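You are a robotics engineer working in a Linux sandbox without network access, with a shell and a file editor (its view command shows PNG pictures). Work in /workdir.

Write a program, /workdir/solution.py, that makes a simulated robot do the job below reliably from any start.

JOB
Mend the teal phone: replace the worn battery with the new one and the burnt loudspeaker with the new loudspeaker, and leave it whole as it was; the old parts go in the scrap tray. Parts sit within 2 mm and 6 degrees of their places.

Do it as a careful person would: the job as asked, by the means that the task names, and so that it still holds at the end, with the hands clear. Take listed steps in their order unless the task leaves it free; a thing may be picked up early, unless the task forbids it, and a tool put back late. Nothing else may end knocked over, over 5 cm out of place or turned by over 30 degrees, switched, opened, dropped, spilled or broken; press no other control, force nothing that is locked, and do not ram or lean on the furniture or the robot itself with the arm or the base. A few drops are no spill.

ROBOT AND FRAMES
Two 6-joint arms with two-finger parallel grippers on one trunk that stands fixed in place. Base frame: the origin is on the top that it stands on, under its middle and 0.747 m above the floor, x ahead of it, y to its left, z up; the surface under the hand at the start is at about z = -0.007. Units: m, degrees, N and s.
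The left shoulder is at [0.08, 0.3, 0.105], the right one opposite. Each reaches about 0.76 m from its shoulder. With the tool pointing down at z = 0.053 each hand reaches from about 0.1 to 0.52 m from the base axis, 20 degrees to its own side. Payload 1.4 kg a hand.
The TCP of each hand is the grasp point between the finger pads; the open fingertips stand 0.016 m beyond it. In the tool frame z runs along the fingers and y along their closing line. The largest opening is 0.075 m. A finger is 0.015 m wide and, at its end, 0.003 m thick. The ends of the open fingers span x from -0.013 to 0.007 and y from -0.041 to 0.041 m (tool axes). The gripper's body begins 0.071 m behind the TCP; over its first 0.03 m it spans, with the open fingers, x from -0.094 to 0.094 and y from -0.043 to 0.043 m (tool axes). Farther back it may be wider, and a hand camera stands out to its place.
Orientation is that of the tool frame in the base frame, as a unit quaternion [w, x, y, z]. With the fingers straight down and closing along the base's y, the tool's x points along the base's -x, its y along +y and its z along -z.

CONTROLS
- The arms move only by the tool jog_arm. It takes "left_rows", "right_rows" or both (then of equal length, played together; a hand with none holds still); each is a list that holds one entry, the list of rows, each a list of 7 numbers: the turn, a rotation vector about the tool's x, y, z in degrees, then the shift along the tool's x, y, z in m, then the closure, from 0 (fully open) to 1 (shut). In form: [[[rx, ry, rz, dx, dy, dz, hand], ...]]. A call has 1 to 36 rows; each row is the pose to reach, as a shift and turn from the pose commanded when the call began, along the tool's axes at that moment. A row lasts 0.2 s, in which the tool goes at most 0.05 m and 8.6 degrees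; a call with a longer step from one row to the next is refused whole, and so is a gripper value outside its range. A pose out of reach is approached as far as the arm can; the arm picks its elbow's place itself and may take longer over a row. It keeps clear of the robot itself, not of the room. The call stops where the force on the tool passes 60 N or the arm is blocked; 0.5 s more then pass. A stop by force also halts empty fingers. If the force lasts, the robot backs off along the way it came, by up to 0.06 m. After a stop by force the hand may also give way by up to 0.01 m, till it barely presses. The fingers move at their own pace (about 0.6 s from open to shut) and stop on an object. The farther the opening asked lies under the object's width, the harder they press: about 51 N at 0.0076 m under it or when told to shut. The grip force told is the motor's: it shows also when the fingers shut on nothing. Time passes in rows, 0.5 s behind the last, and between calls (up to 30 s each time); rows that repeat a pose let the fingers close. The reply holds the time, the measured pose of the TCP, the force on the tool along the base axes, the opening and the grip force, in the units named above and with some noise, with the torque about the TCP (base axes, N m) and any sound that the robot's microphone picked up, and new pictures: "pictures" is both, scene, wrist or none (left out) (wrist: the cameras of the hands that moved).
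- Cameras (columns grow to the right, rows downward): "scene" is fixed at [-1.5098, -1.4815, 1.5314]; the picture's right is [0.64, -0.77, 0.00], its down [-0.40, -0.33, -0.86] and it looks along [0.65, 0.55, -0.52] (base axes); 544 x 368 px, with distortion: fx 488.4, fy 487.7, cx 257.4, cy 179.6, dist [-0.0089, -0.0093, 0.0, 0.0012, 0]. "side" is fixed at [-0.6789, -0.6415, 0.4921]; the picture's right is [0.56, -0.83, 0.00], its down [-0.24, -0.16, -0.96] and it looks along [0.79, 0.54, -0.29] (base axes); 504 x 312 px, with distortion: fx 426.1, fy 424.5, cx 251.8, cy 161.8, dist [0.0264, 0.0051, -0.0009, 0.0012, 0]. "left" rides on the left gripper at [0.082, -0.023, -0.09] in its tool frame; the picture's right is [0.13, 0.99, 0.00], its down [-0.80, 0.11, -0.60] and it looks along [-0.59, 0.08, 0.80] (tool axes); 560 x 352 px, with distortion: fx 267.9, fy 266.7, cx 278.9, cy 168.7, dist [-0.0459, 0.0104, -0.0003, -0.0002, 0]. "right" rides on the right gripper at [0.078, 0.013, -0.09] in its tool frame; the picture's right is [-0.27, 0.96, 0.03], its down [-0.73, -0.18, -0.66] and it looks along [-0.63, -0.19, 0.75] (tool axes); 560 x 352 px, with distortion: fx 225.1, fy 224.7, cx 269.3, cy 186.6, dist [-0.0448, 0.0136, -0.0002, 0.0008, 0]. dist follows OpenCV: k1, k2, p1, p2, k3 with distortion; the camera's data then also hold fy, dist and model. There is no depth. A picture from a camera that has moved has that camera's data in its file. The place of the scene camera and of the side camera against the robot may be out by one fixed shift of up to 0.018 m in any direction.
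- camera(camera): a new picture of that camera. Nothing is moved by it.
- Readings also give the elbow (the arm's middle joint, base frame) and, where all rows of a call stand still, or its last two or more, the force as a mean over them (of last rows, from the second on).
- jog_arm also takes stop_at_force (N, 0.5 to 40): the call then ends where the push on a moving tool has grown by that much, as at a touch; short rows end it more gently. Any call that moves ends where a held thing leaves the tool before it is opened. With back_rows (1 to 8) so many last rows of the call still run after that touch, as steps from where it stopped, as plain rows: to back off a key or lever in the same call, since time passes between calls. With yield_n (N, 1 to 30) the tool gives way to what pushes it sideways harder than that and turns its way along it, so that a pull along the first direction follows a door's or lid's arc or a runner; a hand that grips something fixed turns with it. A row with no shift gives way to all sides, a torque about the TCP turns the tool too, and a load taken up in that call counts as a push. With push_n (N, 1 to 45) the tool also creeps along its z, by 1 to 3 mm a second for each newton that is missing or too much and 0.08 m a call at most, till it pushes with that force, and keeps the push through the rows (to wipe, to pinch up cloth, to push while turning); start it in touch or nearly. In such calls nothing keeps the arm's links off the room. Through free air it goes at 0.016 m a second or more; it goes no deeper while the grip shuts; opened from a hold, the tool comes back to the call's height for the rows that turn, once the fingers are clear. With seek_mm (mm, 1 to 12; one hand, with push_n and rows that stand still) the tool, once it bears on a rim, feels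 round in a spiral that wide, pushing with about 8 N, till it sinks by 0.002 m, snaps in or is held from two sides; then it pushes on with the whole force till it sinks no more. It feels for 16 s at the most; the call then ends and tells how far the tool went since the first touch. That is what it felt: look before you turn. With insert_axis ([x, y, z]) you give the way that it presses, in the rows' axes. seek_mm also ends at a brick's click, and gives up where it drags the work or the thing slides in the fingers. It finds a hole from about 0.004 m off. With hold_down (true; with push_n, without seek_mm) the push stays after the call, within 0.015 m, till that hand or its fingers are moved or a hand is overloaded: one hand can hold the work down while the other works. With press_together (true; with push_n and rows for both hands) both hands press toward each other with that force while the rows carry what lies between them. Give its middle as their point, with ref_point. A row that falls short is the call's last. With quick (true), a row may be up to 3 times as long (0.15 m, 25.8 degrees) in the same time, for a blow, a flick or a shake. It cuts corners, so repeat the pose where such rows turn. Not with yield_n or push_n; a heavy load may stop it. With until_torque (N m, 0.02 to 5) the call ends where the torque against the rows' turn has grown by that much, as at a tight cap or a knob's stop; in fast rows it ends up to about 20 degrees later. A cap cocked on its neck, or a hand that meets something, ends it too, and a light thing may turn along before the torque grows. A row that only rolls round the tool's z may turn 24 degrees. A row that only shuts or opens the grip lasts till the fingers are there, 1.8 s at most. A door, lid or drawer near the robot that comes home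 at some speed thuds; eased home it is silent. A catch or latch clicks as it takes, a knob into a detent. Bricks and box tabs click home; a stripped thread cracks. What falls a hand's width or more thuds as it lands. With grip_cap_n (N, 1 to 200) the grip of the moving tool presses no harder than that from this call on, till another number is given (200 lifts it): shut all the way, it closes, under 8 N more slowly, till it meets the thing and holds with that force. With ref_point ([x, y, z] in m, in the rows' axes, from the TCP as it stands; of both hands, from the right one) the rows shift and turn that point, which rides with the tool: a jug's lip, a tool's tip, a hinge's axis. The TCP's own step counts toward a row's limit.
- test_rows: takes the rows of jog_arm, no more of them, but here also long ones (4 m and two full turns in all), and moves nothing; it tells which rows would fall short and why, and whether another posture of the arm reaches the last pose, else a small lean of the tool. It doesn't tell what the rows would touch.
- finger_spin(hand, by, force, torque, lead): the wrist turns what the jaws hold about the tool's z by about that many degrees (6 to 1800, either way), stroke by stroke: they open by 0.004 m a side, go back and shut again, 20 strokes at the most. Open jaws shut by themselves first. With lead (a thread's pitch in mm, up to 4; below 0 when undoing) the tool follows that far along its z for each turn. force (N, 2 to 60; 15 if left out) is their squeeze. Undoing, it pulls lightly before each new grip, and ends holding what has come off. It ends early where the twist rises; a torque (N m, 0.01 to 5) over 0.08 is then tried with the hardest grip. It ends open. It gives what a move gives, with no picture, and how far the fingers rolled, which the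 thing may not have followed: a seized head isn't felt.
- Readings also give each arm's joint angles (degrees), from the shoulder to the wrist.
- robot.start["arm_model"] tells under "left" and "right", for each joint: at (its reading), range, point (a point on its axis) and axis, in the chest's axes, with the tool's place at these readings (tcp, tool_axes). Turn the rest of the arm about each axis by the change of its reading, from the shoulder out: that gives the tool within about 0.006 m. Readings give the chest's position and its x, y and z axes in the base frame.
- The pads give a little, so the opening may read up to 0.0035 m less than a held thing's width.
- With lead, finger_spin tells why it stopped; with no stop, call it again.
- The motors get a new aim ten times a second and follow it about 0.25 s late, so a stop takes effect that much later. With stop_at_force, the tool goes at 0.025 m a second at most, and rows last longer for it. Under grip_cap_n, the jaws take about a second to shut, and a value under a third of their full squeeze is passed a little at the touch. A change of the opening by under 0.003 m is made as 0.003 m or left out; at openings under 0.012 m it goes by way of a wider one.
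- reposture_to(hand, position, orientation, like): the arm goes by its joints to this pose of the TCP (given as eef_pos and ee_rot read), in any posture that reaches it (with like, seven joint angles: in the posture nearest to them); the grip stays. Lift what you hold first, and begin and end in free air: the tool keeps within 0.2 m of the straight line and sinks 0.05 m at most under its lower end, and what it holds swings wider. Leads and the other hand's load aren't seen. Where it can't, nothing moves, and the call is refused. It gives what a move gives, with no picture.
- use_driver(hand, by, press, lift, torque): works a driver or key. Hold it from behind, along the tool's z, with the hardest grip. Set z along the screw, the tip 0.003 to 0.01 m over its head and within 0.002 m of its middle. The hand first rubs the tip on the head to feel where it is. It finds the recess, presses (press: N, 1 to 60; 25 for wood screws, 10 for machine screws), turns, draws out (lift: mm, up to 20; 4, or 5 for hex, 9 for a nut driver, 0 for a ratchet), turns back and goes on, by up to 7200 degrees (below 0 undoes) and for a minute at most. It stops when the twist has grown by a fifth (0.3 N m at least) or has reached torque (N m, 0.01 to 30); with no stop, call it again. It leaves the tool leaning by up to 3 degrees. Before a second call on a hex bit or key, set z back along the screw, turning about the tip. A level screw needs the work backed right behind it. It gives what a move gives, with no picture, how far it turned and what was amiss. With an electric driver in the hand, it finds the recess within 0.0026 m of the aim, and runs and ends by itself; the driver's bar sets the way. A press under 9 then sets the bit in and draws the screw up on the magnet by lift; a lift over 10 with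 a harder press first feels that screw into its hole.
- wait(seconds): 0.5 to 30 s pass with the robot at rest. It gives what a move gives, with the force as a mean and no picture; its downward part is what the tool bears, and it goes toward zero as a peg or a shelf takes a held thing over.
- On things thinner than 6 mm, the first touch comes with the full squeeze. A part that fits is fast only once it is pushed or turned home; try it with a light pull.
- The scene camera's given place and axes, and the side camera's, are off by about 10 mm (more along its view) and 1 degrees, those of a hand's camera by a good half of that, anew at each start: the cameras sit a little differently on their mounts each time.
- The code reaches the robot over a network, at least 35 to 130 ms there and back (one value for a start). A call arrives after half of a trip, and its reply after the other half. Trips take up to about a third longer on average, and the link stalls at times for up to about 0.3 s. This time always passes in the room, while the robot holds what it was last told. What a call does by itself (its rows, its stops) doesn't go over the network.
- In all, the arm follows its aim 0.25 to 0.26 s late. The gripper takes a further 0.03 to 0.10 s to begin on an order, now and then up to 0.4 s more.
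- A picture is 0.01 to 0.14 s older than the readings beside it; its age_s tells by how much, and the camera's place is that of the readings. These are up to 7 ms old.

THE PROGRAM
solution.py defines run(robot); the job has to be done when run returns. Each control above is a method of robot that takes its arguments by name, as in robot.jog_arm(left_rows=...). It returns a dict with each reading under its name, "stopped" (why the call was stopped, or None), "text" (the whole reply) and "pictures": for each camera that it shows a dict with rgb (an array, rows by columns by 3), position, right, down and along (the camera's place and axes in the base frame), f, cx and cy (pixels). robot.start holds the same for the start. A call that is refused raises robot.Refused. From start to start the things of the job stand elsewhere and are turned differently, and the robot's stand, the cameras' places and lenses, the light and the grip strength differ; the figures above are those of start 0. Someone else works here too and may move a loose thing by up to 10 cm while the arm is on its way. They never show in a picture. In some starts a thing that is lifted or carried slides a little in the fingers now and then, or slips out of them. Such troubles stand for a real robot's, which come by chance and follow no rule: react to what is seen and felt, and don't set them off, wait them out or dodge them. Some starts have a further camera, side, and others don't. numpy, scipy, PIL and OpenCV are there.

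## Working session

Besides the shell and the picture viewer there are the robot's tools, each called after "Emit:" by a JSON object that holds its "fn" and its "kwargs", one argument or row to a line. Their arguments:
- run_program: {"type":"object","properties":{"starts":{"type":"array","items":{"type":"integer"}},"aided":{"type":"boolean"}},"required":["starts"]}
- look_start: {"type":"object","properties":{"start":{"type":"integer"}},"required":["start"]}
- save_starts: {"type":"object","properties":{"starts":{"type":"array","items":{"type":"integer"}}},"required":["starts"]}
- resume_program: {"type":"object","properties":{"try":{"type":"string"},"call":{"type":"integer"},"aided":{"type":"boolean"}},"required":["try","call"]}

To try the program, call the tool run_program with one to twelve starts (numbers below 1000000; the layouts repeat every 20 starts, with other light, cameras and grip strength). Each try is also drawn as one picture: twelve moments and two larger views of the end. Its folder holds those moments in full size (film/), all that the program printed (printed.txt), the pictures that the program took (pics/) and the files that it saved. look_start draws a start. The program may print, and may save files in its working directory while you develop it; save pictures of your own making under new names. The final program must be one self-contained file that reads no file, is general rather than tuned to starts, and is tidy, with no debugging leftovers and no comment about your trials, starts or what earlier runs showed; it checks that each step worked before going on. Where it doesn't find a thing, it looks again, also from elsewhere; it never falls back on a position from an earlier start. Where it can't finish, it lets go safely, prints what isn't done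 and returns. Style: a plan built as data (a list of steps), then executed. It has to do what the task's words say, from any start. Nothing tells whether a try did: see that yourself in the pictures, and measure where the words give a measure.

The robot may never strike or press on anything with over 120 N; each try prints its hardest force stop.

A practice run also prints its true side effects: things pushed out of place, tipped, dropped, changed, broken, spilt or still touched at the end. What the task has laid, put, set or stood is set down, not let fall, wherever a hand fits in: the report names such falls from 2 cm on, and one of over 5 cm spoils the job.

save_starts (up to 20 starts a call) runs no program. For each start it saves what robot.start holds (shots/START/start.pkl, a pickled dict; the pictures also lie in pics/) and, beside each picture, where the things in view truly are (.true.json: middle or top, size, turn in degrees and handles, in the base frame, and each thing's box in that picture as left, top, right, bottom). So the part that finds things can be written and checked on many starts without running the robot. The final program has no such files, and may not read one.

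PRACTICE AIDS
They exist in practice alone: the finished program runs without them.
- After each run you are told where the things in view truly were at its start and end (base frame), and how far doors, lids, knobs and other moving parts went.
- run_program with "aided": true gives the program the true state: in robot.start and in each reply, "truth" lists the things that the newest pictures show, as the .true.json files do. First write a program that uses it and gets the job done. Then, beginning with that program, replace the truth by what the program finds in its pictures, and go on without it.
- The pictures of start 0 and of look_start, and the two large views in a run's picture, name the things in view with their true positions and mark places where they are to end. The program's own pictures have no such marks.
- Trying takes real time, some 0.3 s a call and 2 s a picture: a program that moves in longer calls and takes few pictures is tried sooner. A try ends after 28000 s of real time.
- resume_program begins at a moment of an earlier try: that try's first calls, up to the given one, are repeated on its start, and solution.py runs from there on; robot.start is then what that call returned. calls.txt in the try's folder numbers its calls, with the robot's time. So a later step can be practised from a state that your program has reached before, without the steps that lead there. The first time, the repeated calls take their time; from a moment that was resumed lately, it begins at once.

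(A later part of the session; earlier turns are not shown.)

View /workdir/pics/m.png

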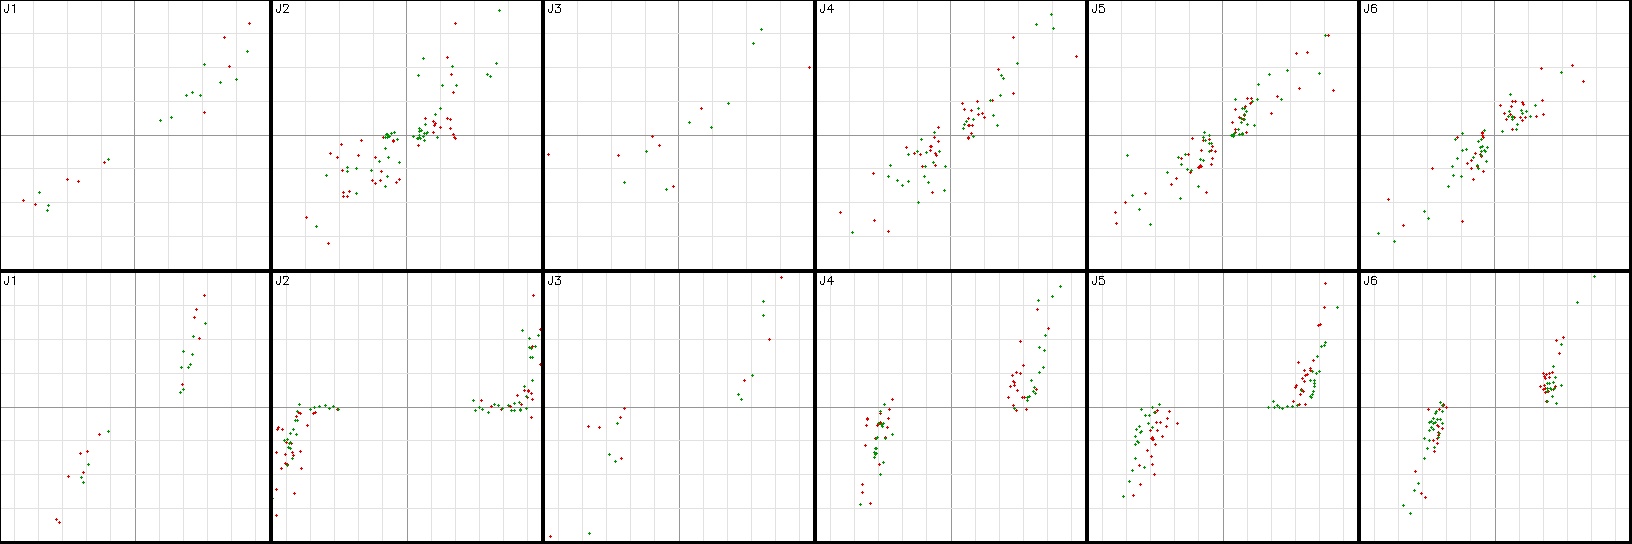

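```bash
cd /workdir; ls; wc -l src/*.py dev/*.py; cat src/a_geom.py src/b_model.py
```

```text
dev
lay.py
pics
runs
shots
solution.py
src
start0
  111 src/a_geom.py
  104 src/b_model.py
  258 src/c_vision.py
   56 src/d_belief.py
  111 src/e_arm.py
  198 src/f_world.py
   50 src/g_motion.py
   12 dev/a1.py
   14 dev/a2.py
    7 dev/a3.py
   12 dev/a4.py
   27 dev/base0.py
   66 dev/base1.py
   48 dev/cal.py
   19 dev/e1.py
   14 dev/e2.py
   94 dev/exp0.py
   47 dev/fingfit.py
   32 dev/kin_fit.py
   14 dev/kp.py
   61 dev/lib.py
   15 dev/mont.py
   12 dev/o1.py
   26 dev/ph0.py
   21 dev/ph1.py
    9 dev/pl.py
   18 dev/s1.py
   16 dev/s2.py
   15 dev/s3.py
   14 dev/s4.py
   12 dev/show.py
   10 dev/show2.py
   13 dev/t1.py
   19 dev/t2.py
   11 dev/t3.py
    6 dev/t4.py
   20 dev/tips.py
   12 dev/v.py
  125 dev/vis0.py
   12 dev/zoom.py
   10 dev/zr.py
 1751 total
"""Mends the teal phone: a new battery and a new loudspeaker go in, the old ones to the scrap tray.

Lengths are in millimetres and angles in degrees. The hand cameras are compared with drawings of the
things; one Kalman filter keeps the things' poses, their scale and the errors of arms and cameras.
"""
from collections import namedtuple
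from copy import deepcopy
from functools import lru_cache
from itertools import product

import cv2
import numpy as np
from numpy.linalg import inv, norm
from scipy.spatial.transform import Rotation

# ---------------------------------------------------------------------------------------- geometry


def shift(x=0.0, y=0.0, z=0.0):
    T = np.eye(4)
    T[:3, 3] = x, y, z
    return T


def turn(axis, angle):
    i, j = {"x": (1, 2), "y": (2, 0), "z": (0, 1)}[axis]
    T = np.eye(4)
    T[i, i] = T[j, j] = np.cos(np.radians(angle))
    T[j, i] = np.sin(np.radians(angle))
    T[i, j] = -T[j, i]
    return T


def zoom(percent):
    return np.diag([1 + percent / 100] * 3 + [1])


def twist(v):
    """Pose from a shift and a rotation vector."""
    T = shift(*v[:3])
    T[:3, :3] = cv2.Rodrigues(np.radians(np.asarray(v[3:6], float)))[0]
    return T


def untwist(T):
    return np.r_[T[:3, 3], Rotation.from_matrix(T[:3, :3]).as_rotvec(degrees=True)]


def apply(T, points):
    return np.asarray(points) @ T[:3, :3].T + T[:3, 3]


def heading(T):
    return np.degrees(np.arctan2(T[1, 0], T[0, 0]))


def lean(T):
    return np.degrees(np.arccos(np.clip(T[2, 2], -1, 1)))


def flat(x, y, z, yaw):
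    return shift(x, y, z) @ turn("z", yaw)


def slope(f, n):
    """Jacobian of f at the zero vector of length n."""
    here = f(np.zeros(n))
    return np.stack([(f(d * 1e-3) - here) * 1e3 for d in np.eye(n)], -1)


# -------------------------------------------------------------------------------------- kinematics

TIP = 14.8
TCP_TO_HAND = shift(z=TIP) @ turn("y", 180)
JOINT_LOW = np.array([-140, -70, 8, -85, 10, -112])
JOINT_HIGH = np.array([140, 85, 165, 84.5, 170, 112])


def forward(q, side):
    """Hand frame (at the fingertips, z up the fingers, x away from the camera) and its Jacobian."""
    chain = [((60, 300 * side, 105), "z", -side, q[0]), ((20, 0, 0), "y", 1, q[1]),
             ((0, 0, 264), "y", 1, q[2]), ((-60, 0, 245), "y", 1, q[3]),
             ((0, 0, 73.6), "x", -side, q[4] - 90), ((0, 0, 0), "z", -side, q[5])]
    T, axes, origins = np.eye(4), [], []
    for link, axis, sign, angle in chain:
        T = T @ shift(*link) @ turn(axis, sign * angle)
        axes.append(sign * T[:3, "xyz".index(axis)])
        origins.append(T[:3, 3])
    T = T @ shift(44, 0, 166.7) @ TCP_TO_HAND
    return T, np.vstack([np.radians(np.cross(axes, T[:3, 3] - origins)).T, np.transpose(axes)])


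def pose_error(goal, T):
    return np.r_[goal[:3, 3] - T[:3, 3], untwist(goal @ inv(T))[3:]]


def inverse(goal, side, q=None):
    """Joint angles for a hand pose, NaN where there are none."""
    if q is None:
        bearing = np.degrees(np.arctan2(goal[1, 3] - 300 * side, goal[0, 3] - 60))
        q = [-side * bearing, 25, 80, 75, 90, side * ((heading(goal) - bearing + 180) % 360 - 180)]
    q = np.array(q, float)
    for _ in range(20):
        T, J = forward(q, side)
        step = np.linalg.solve(J, pose_error(goal, T))
        q += step * min(1, 20 / (abs(step).max() + 1e-9))
        if abs(step).max() < 1e-2:
            return q
    return np.full(6, np.nan)


# ---------------------------------------------------------------------------- drawings of the things

Face = namedtuple("Face", "points colour weight")

# Rounded slabs, back to front: x, y, length, width, corner radius, top, thickness, colour, edge weight.
SLABS = {
    "holder": [
        (0, 0, 163.3, 96, 7.4, -33.9, 6, (88, 93, 91), 1)],
    "frame": [
        (0, 0, 131, 61.3, 8.3, -8.2, 1.5, (38, 44, 44), 1),
        (0, 0, 127, 57.5, 6.5, -6.2, 2, (48, 53, 52), 0),
        (-52.55, 13.25, 16.15, 21.6, 2, -5.05, 1.1, (49, 83, 55), 1),
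        (-56.95, 5.9, 6.65, 8.1, 0.2, -3.3, 1.7, (100, 110, 106), 1),
        (-52, 17.5, 8, 8, 4, -3.3, 1.7, (85, 92, 85), 1),
        (37.75, 16.85, 15.45, 14.3, 1.4, -5.5, 0.7, (32, 52, 38), 1),
        (44.5, -7.25, 29.55, 33.1, 1.4, -5.1, 1.1, (42, 70, 44), 1),
        (37.75, 16.45, 11.5, 10.55, 0.2, -3.7, 1.4, (91, 101, 94), 1),
        (54.15, -12.6, 6.55, 10.3, 0.2, -3.8, 1.3, (30, 34, 32), 1),
        (42.55, -8.65, 13.4, 19.15, 0.2, -3.5, 1.6, (120, 76, 44), 1),
        (53.5, 16.35, 9.45, 9.45, 0.4, -3.6, 2.6, (85, 94, 88), 1),
        (53.7, 16.45, 8.4, 8.4, 4.2, -3.6, 0, (22, 26, 27), 1)],
    "shell": [
        (0, 0, 131, 61.45, 8.3, 0, 8.2, (30, 92, 88), 1),
        (54.35, 16.6, 15.6, 15.4, 4.7, 0, 0, (28, 32, 31), 1)],
    "upper cover": [
        (0, 27.4, 28, 1, 0.2, -1, 4, (30, 37, 42), 0),
        (0, -27.4, 28, 1, 0.2, -1, 4, (30, 37, 42), 0),
        (0, 0, 38.5, 55.85, 3, 0, 0.9, (36, 43, 48), 1),
        (-3, -2.5, 15, 13, 5.5, 0, 0, (115, 90, 72), 0.3),
        (-7.6, 17.65, 6.8, 6.8, 0.1, 0, 0, (105, 116, 113), 1),
        (-7.6, 17.65, 4.4, 4.4, 0.1, 0, 0, (65, 72, 70), 0),
        (8.2, -18.4, 6.8, 6.8, 0.1, 0, 0, (105, 116, 113), 1),
        (8.2, -18.4, 4.4, 4.4, 0.1, 0, 0, (65, 72, 70), 0)],
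    "lower cover": [
        (0, 27.4, 10, 1, 0.2, -1, 4, (30, 37, 42), 0),
        (0, -27.4, 10, 1, 0.2, -1, 4, (30, 37, 42), 0),
        (0, 0, 19.9, 55.85, 3, 0, 0.9, (42, 50, 56), 1),
        (0, -11.5, 11, 19, 0.1, 0, 0, (30, 34, 34), 0)] + [
        (0, -4.6 - 1.97 * bar, 8.8, 0.8, 0.1, 0, 0, (85, 92, 92), 0.3) for bar in range(8)],
    "worn battery": [
        (0, 0, 63, 49.6, 1.1, 0, 3.8, (100, 110, 108), 1),
        (29.3, 0, 4.4, 48.8, 0.3, 0, 0, (115, 102, 25), 1),
        (-20.6, -14.2, 10.5, 10.5, 0.1, 0, 0, (60, 66, 66), 0.3)],
    "burnt speaker": [
        (0, 0, 13.45, 21.4, 1.6, 0, 4, (84, 68, 46), 1),
        (0, 1.5, 9.15, 13.45, 0.1, 0, 0, (55, 42, 29), 1),
        (0, 1.5, 5.85, 9.65, 0.1, 0, 0, (35, 38, 35), 1),
        (2.7, -8.35, 2.95, 1.95, 0.1, 0, 0, (129, 116, 65), 1),
        (-2.7, -8.35, 2.95, 1.95, 0.1, 0, 0, (129, 116, 65), 1)],
    "new battery": [
        (0, 0, 63, 49.6, 1.1, 0, 3.8, (37, 71, 115), 1),
        (29.1, 0, 4.3, 47.7, 0.1, 0, 0, (123, 98, 17), 1),
        (29.1, -11.6, 4.3, 8, 0.1, 0, 0, (97, 79, 37), 0.5),
        (-19.9, -14.1, 10.7, 10.7, 0.1, 0, 0, (100, 120, 142), 0.5)],
    "new speaker": [
        (0, 0, 13.45, 21.4, 1.6, 0, 4, (158, 156, 146), 1),
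        (0, 1.5, 9.15, 13.45, 0.1, 0, 0, (77, 76, 72), 1),
        (0, 1.5, 5.85, 9.65, 0.1, 0, 0, (29, 29, 27), 1),
        (2.7, -8.35, 2.95, 1.95, 0.1, 0, 0, (80, 68, 38), 1),
        (-2.7, -8.35, 2.95, 1.95, 0.1, 0, 0, (80, 68, 38), 1)],
}
SEATS = {"shell": (0, 0, 0), "upper cover": (42.5, 0, -1.25), "lower cover": (-52.6, 0, -1.25),
         "worn battery": (-6.8, 0, -2.5), "burnt speaker": (-52.6, -11.5, -2.2),
         "new battery": (-6.8, 0, -2.5), "new speaker": (-52.6, -11.5, -2.2)}
HEIGHT = {"phone": 40.5, "shell": 8.2, "upper cover": 5, "lower cover": 5, "worn battery": 3.8, "burnt speaker": 4,
          "new battery": 3.8, "new speaker": 4}
MAIN = {name: int(np.argmax([slab[2] * slab[3] for slab in slabs])) for name, slabs in SLABS.items()}
FINGER = np.array([[-6, 26, 78.8], [-6.01, 22.84, 63.8], [-6.17, 7.34, 27.08], [-5.94, 2.71, 0],
                   [-6.13, 0, 0], [6.25, -0.72, 1.57], [57.84, 2.87, 57], [80, 4, 80.8]])


def subdivide(corners, pitch):
    """A closed outline with no segment longer than pitch."""
    return np.vstack([np.linspace(a, b, int(norm(b - a) / pitch) + 1, endpoint=False)
                      for a, b in zip(corners, np.roll(corners, -1, 0))])


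def slab_faces(x, y, length, width, radius, top, thickness, colour, weight):
    corners = []
    for quarter, (sx, sy) in enumerate([(1, 1), (-1, 1), (-1, -1), (1, -1)]):
        for a in np.linspace(quarter, quarter + 1, 2 + int(1.5 * np.sqrt(radius))) * np.pi / 2:
            corners.append([x + sx * (length / 2 - radius + 1e-3) + radius * np.cos(a),
                            y + sy * (width / 2 - radius + 1e-3) + radius * np.sin(a), top])
    rim, colour = subdivide(np.array(corners), np.clip(max(length, width) / 16, 1.5, 4)), np.float32(colour)
    wall = [Face(np.vstack([rim, rim - [0, 0, thickness]]), 0.5 * colour, None)] if thickness else []
    return wall + [Face(rim, colour, weight)]


@lru_cache(None)
def drawing(name):
    return [face for slab in SLABS[name] for face in slab_faces(*slab)]


def placed(faces, T):
    return [face._replace(points=apply(T, face.points)) for face in faces]


def finger_faces(gap):
    rim = subdivide(FINGER + [0, gap / 2, 0], 2.5)
    front, colour = np.vstack([FINGER[:5], [-6, 0, FINGER[0, 2]]]) + [0, gap / 2, 0], np.float32((30, 35, 38))
    return [Face(points * [1, side, 1], colour, weight)
            for side in (1, -1) for points, weight in ((front, 0), (rim, 1.0 * (rim[:, 2] < 55)))]
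```

```bash
cd /workdir; cat src/c_vision.py src/d_belief.py
```

```text
# ------------------------------------------------------------------------------------------ vision

OPPONENT = np.float32([[0.3, 0.5, 0.2], [0.8, -0.8, 0], [-0.35, -0.35, 0.7]])
FINE = 4


def blur(image, sigma):
    return cv2.GaussianBlur(image, (0, 0), sigma)


def gradients(image, sigma):
    """Gradients of brightness and hue: rows by columns by direction by channel."""
    smooth = blur(image, sigma) @ OPPONENT.T
    return np.stack([cv2.Sobel(smooth, -1, 1, 0), cv2.Sobel(smooth, -1, 0, 1)], 2) * np.float32(sigma / 8)


def edge_map(image, sigma, level=None):
    """Gradients whose length tends to 1 on clear edges."""
    g = gradients(image, sigma)
    strength = np.sqrt((g * g).sum((2, 3), keepdims=True))
    return g / (strength + (level or 1.5 * np.median(strength) + 0.01 * image.mean()))


def sample(image, uv):
    return cv2.remap(image, uv.astype(np.float32), None, cv2.INTER_LINEAR, borderMode=cv2.BORDER_REPLICATE)


def nearest(image, uv):
    """Pixel values at uv, zero outside the picture."""
    padded = np.pad(image, [(1, 1), (1, 1)] + [(0, 0)] * (image.ndim - 2))
    at = np.clip(np.rint(uv) + 1, 0, [image.shape[1] + 1, image.shape[0] + 1]).astype(int)
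    return padded[at[..., 1], at[..., 0]]


class View:
    """One picture of a hand camera."""

    def __init__(self, picture):
        self.image = picture["rgb"].astype(np.float32)
        self.size = np.array(self.image.shape[1::-1])
        self.focal = np.array([picture["f"], picture.get("fy", picture["f"])])
        self.centre = np.array([picture["cx"], picture["cy"]])
        self.distortion = picture.get("dist", [0] * 5)
        pixels = cv2.resize(self.image, None, fx=0.125, fy=0.125, interpolation=cv2.INTER_AREA).reshape(-1, 3)
        tint = pixels[:, 1:].max(1) - pixels[:, 0]
        self.mat = np.median(pixels[tint >= np.percentile(tint, 88)], 0)
        self.edge_maps = {}

    def project(self, points):
        xy = np.clip(points[..., :2] / np.maximum(points[..., 2:], 5), -2.5, 2.5)
        x, y = xy[..., 0], xy[..., 1]
        r = x * x + y * y
        k1, k2, p1, p2, k3 = self.distortion
        radial = 1 + r * (k1 + r * (k2 + r * k3))
        return np.stack([x * radial + 2 * p1 * x * y + p2 * (r + 2 * x * x),
                         y * radial + 2 * p2 * x * y + p1 * (r + 2 * y * y)], -1) * self.focal + self.centre

    def shows(self, uv, margin=3):
        return ((uv > margin) & (uv < self.size - 1 - margin)).all(-1)

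    def edges(self, sigma):
        if sigma not in self.edge_maps:
            self.edge_maps[sigma] = edge_map(self.image, sigma)
        return self.edge_maps[sigma]

    def colours_at(self, points, before):
        """The colours seen at points (camera axes), and whether they show past the faces before them."""
        hidden = np.zeros(self.image.shape[:2], np.uint8)
        for face in before:
            cv2.fillPoly(hidden, [np.int32(self.project(face.points))], 1)
        uv = self.project(points)
        shown = self.shows(uv) & (points[..., 2] > 20) & (nearest(cv2.dilate(hidden, np.ones((9, 9))), uv) == 0)
        return sample(self.image, uv), shown


class Sketch:
    """Faces (in camera axes, back to front) drawn as the camera would see them, around those sought."""

    def __init__(self, view, behind, sought, before, margin):
        self.view, self.faces = view, behind + sought + before
        outlines = [view.project(face.points) for face in self.faces]
        own = range(len(behind), len(behind) + len(sought))
        extent = np.vstack([outlines[i] for i in own])
        self.corner = np.clip(extent.min(0) - margin, 0, view.size - 8).astype(int)
        width, height = np.clip(extent.max(0) + margin, self.corner + 8, view.size).astype(int) - self.corner
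        self.labels = np.zeros((height * FINE, width * FINE), np.uint8)
        for i, (face, uv) in enumerate(zip(self.faces, outlines)):
            polygon = np.rint(((uv - self.corner + 0.5) * FINE - 0.5) * 16).astype(np.int32)
            cv2.fillPoly(self.labels, [cv2.convexHull(polygon) if face.weight is None else polygon], i + 1, shift=4)
        self.real = view.image[self.corner[1]:, self.corner[0]:][:height, :width]
        self.coarse = self.labels[FINE // 2::FINE, FINE // 2::FINE]
        palette = np.zeros((256, 1, 3), np.uint8)
        palette[0] = np.median(self.real[self.coarse == self.coarse.min()], 0)
        palette[1:len(self.faces) + 1, 0] = [face.colour for face in self.faces]
        self.image = np.float32(cv2.resize(cv2.LUT(cv2.merge([self.labels] * 3), palette), (width, height),
                                           interpolation=cv2.INTER_AREA))
        self.collect_edges(own, outlines)

    def collect_edges(self, own, outlines):
        """Keeps the points of the sought outlines that nothing hides, with their normals in the picture."""
        rows = []
        for i in own:
            points, _, weight = self.faces[i]
            if weight is not None and np.any(weight):
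                along = np.roll(outlines[i], -1, 0) - outlines[i]
                length = norm(along, axis=1) + 1e-9
                rows.append(np.c_[(points + np.roll(points, -1, 0)) / 2, along[:, 1] / length, -along[:, 0] / length,
                                  weight * np.minimum(length / 4, 1), np.full(len(points), i + 1)])
        rows = np.vstack(rows)
        uv = self.view.project(rows[:, :3])
        front, around = (nearest(cv2.dilate(self.coarse, np.ones((n, n))), uv - self.corner) for n in (3, 7))
        in_sight = self.view.shows(uv) & (around <= own[-1] + 1)
        keep = in_sight & (front == rows[:, 6]) & (rows[:, 5] > 0.1)
        self.points, self.normals, self.weights, self.uv = rows[keep, :3], rows[keep, 3:5], rows[keep, 5], uv[keep]
        self.share = rows[in_sight, 5].sum() / rows[:, 5].sum()
        self.ids = rows[keep, 6].astype(int) - 1 - own[0]  # DEV

    def agreement(self, moves, sigma):
        """How well the picture's edges match the drawn ones (at most 1) for each move of the edge points."""
        drawn = nearest(gradients(self.image, np.hypot(sigma, 0.8)), self.uv - self.corner).reshape(-1, 6)
        strength = norm(drawn, axis=1)
        weights = self.weights / (strength + 3)
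        seen = nearest(self.view.edges(sigma), self.uv + moves).reshape(len(moves), -1)
        return seen @ np.float32(drawn * weights[:, None]).ravel() / (weights @ strength + 1)

    def recoloured(self):
        """The drawing with each face in the shades that the picture has there."""
        image, covers = self.image.copy(), []
        for label in np.unique(self.coarse):
            left, top, w, h = cv2.boundingRect(cv2.dilate(np.uint8(self.coarse == label), np.ones((3, 3))))
            mask = np.uint8(self.labels[top * FINE:(top + h) * FINE, left * FINE:(left + w) * FINE] == label) * 240
            cover = cv2.resize(mask, (w, h), interpolation=cv2.INTER_AREA) / np.float32(240)
            covers.append((np.s_[top:top + h, left:left + w], cv2.merge([cover] * 3)))
        for power in (3, 1, 1):
            rest = self.real - blur(image, 0.8)
            for box, cover in covers:
                trust = blur(cover, 0.8) ** power
                image[box] += cover * cv2.blur(rest[box] * trust, (15, 15)) / (cv2.blur(trust, (15, 15)) + 0.003)
        return blur(image, 0.8)

    def offsets(self, reach):
        """How far along its normal each edge lies from where it is drawn, and how sure that is."""
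        def profile(image, uv, half):
            across = np.arange(-half, half + 0.1, 0.5)[:, None] * self.normals[:, None]
            values = sum(sample(image, (uv + k * self.normals[:, ::-1] * [1, -1])[:, None] + across) for k in (-1, 0, 1))
            return (values[:, 2:] - values[:, :-2]) / 3

        drawn = profile(self.recoloured(), self.uv - self.corner, 2.5)
        taper = np.hanning(drawn.shape[1] + 2)[1:-1]
        seen = np.lib.stride_tricks.sliding_window_view(profile(self.view.image, self.uv, 2.5 + reach), len(taper), 1)
        drawn = drawn.transpose(0, 2, 1)[:, None]
        energy = (drawn ** 2 * taper).sum((2, 3))
        match = (seen * drawn * taper).sum((2, 3)) / np.sqrt(energy * ((seen ** 2 * taper).sum((2, 3)) + 0.2 * energy) + 1e-6)
        best, each = np.clip(match.argmax(1), 1, match.shape[1] - 2), np.arange(len(match))
        low, peak, high = (match[each, best + k] for k in (-1, 0, 1))
        offset = (best + np.clip(0.5 * (low - high) / np.minimum(low - 2 * peak + high, -1e-6), -1, 1)) / 2 - reach
        sure = np.clip(peak / 0.9, 0, 1) ** 4 * (peak >= np.maximum(low, high)) * energy[:, 0] / (energy[:, 0] + 100)
        return offset, sure * self.weights


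Fit = namedtuple("Fit", "change covariance score share")


def fit(view, behind, faces, before, pose, scale, prior):
    """Finds the change of a thing's pose and scale, of covariance prior, that makes its faces match the picture."""
    def carry(change):
        return pose @ twist(change) @ zoom(scale + change[6])

    def draw(change, margin):
        sketch = Sketch(view, behind, placed(faces, carry(change)), before, margin)
        own = apply(inv(carry(change)), sketch.points)
        return sketch, slope(lambda d: view.project(apply(carry(change + d), own)), 7)

    change, root, limit = np.zeros(len(prior)), np.linalg.cholesky(prior), np.inf
    nothing = Fit(change, prior, 0.0, 0.0)
    while limit > 2:
        sketch, J = draw(change, 12)
        if len(J) < 8:
            return nothing
        _, sizes, ways = np.linalg.svd(J.reshape(-1, len(change)) @ root / np.sqrt(len(J)), full_matrices=False)
        spans, step = np.minimum(3.5 * sizes, limit), 1.0
        while np.prod(2 * (spans // step) + 1) * len(J) > 1.5e6:
            step *= 1.26
        grid = np.stack(np.meshgrid(*[np.arange(-n, n + 1) * step / (size + 1e-9)
                                      for n, size in zip(spans // step, sizes)]), -1).reshape(-1, len(change))
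        trials = grid @ ways @ root.T
        strain = (np.linalg.solve(root, (change + trials).T) ** 2).sum(0)
        scores = sketch.agreement(np.tensordot(trials, J, (1, 2)), max(1.0, round(0.7 * step, 1)))
        change, limit = change + trials[(scores - 0.004 * strain).argmax()], 1.5 * step
    stiffness = inv(prior)
    for reach in (3, 2, 1.5, 1.5):
        sketch, J = draw(change, 8)
        if len(J) < 8:
            return nothing
        offset, sure = sketch.offsets(reach)
        J, step = np.einsum("na,nak->nk", sketch.normals, J), np.zeros(len(change))
        for width in np.geomspace(reach, 0.5, 6):
            weighted = J.T * sure / (1 + ((offset - J @ step) / width) ** 2) / 0.5 ** 2
            covariance = inv(weighted @ J + stiffness)
            step = covariance @ (weighted @ offset - stiffness @ change)
        change = change + step
    view.last = sketch, offset, sure, offset - J @ step  # DEV
    return Fit(change, covariance, sketch.agreement((J @ step)[None, :, None] * sketch.normals, 1.0)[0], sketch.share)


def bench_points(pitch, z):
    """A grid over the part of the bench that the arms work in: rows along y, columns along x."""
    x, y = np.meshgrid(np.arange(0, 600, pitch), np.arange(-620, 620, pitch))
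    return np.float32(np.stack([x, y, np.full(x.shape, z)], -1))


def edge_features(image):
    """Edges by twice their angle, so that either side may be the brighter one, and signed along each axis."""
    gx, gy = np.moveaxis(edge_map(image, 1, 3), 2, 0)
    return [np.dstack([(gx * gx - gy * gy).sum(2), 2 * (gx * gy).sum(2)]), gx, gy]


@lru_cache(None)
def templates(name):
    """A drawing from above: millimetres per pixel, its main colour, and its edges for every ten degrees of turn."""
    length, width, main = *SLABS[name][MAIN[name]][2:4], np.float32(SLABS[name][MAIN[name]][7])
    pitch = max(np.hypot(length, width) / 36, 0.9)
    side, turned = 2 * int(np.hypot(length, width) / 2 / pitch) + 9, []
    for yaw in range(0, 360, 10):
        features = []
        for ground in (main + (60, 0, 60), main):
            plan = np.full((side * FINE, side * FINE, 3), ground, np.float32)
            for face in placed(drawing(name), turn("z", yaw)):
                if face.weight is not None:
                    cv2.fillPoly(plan, [np.int32((face.points[:, :2] / pitch + side / 2) * FINE)], face.colour.tolist())
            features.append(edge_features(cv2.resize(plan, (side, side), interpolation=cv2.INTER_AREA)))
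        turned.append(features[0][:1] + features[1][1:])
    return pitch, main, turned


def likely_places(view, camera, name, z, before, allowed, count=3):
    """The level poses at height z at which a drawing best matches the picture as seen from above."""
    pitch, colour, turned = templates(name)
    points, half = bench_points(pitch, z), len(turned[0][0]) // 2
    image, shown = view.colours_at(apply(inv(camera), points), before)
    shown &= norm(points - camera[:3, 3], axis=-1) < min(400 * pitch, 600)
    left, top, width, height = cv2.boundingRect(np.uint8(shown))
    if min(width, height) < 8:
        return []
    points, image, shown = (a[top:top + height, left:left + width] for a in (points, image, shown))
    seen = [np.pad(feature * shown[..., None], [(half, half), (half, half), (0, 0)]) for feature in edge_features(image)]
    scores = np.array([sum(cv2.matchTemplate(a, b, cv2.TM_CCORR) for a, b in zip(seen, drawn)) for drawn in turned])
    tint = np.log((image + 10) / (colour + 10)) @ OPPONENT.T
    alike = np.where(shown, np.exp(-((tint / [1.5, 0.4, 0.4]) ** 2).sum(2)), 0.5)
    best, places = scores.max(0) * blur(alike, half / 4) * allowed(points), []
    for _ in range(count):
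        column, row = cv2.minMaxLoc(best)[3]
        places.append(flat(*points[row, column], 10 * scores[:, row, column].argmax()))
        view.peaks = getattr(view, "peaks", []) + [best.max() / 100]  # DEV
        cv2.circle(best, (column, row), half // 2, -1, -1)
    return places


# ------------------------------------------------------------------------------------------ belief


def difference(a, b):
    return untwist(inv(a) @ b) if a.ndim == 2 else b - a


class Belief:
    """Kalman filter over named vectors and poses; the error of a pose is a twist in its own axes."""

    def __init__(self):
        self.values, self.index, self.covariance = {}, {}, np.zeros((0, 0))

    def changed(self, change):
        values = dict(self.values)
        for name, index in self.index.items():
            if change[index].any():
                value = values[name]
                values[name] = value @ twist(change[index]) if value.ndim == 2 else value + change[index]
        return values

    def sensitivity(self, f):
        return slope(lambda change: np.atleast_1d(f(self.changed(change))), len(self.covariance))

    def define(self, name, f, sigma):
        """Sets an entry to a function of all entries, give or take sigma."""
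        value = f(self.values)
        if name not in self.index:
            self.values[name] = value
            self.index[name] = len(self.covariance) + np.arange(len(sigma))
            self.covariance = np.pad(self.covariance, (0, len(sigma)))
        index, step = self.index[name], np.eye(len(self.covariance))
        step[index] = self.sensitivity(lambda values: difference(value, f(values)))
        self.values[name], self.covariance = value, step @ self.covariance @ step.T
        self.loosen(name, sigma)

    def loosen(self, name, sigma):
        self.covariance[self.index[name], self.index[name]] += np.square(sigma)

    def spread(self, f, sigma):
        H = self.sensitivity(f)
        return H @ self.covariance @ H.T + np.diag(np.square(sigma))

    def update(self, f, sigma, outcome, left_over=0):
        """Takes in that f, give or take sigma, was found at outcome with the covariance left_over."""
        prior = self.spread(f, sigma)
        gain = self.covariance @ self.sensitivity(f).T @ inv(prior)
        start, pull = f(self.values), outcome - f(self.values)
        reached = outcome - np.square(sigma) * np.linalg.solve(prior, np.atleast_1d(outcome - start))
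        for _ in range(3):
            pull = np.atleast_1d(pull + reached - f(self.changed(gain @ np.atleast_1d(pull))))
        self.values = self.changed(gain @ pull)
        self.covariance -= gain @ (prior - left_over) @ gain.T
        self.covariance = (self.covariance + self.covariance.T) / 2
```

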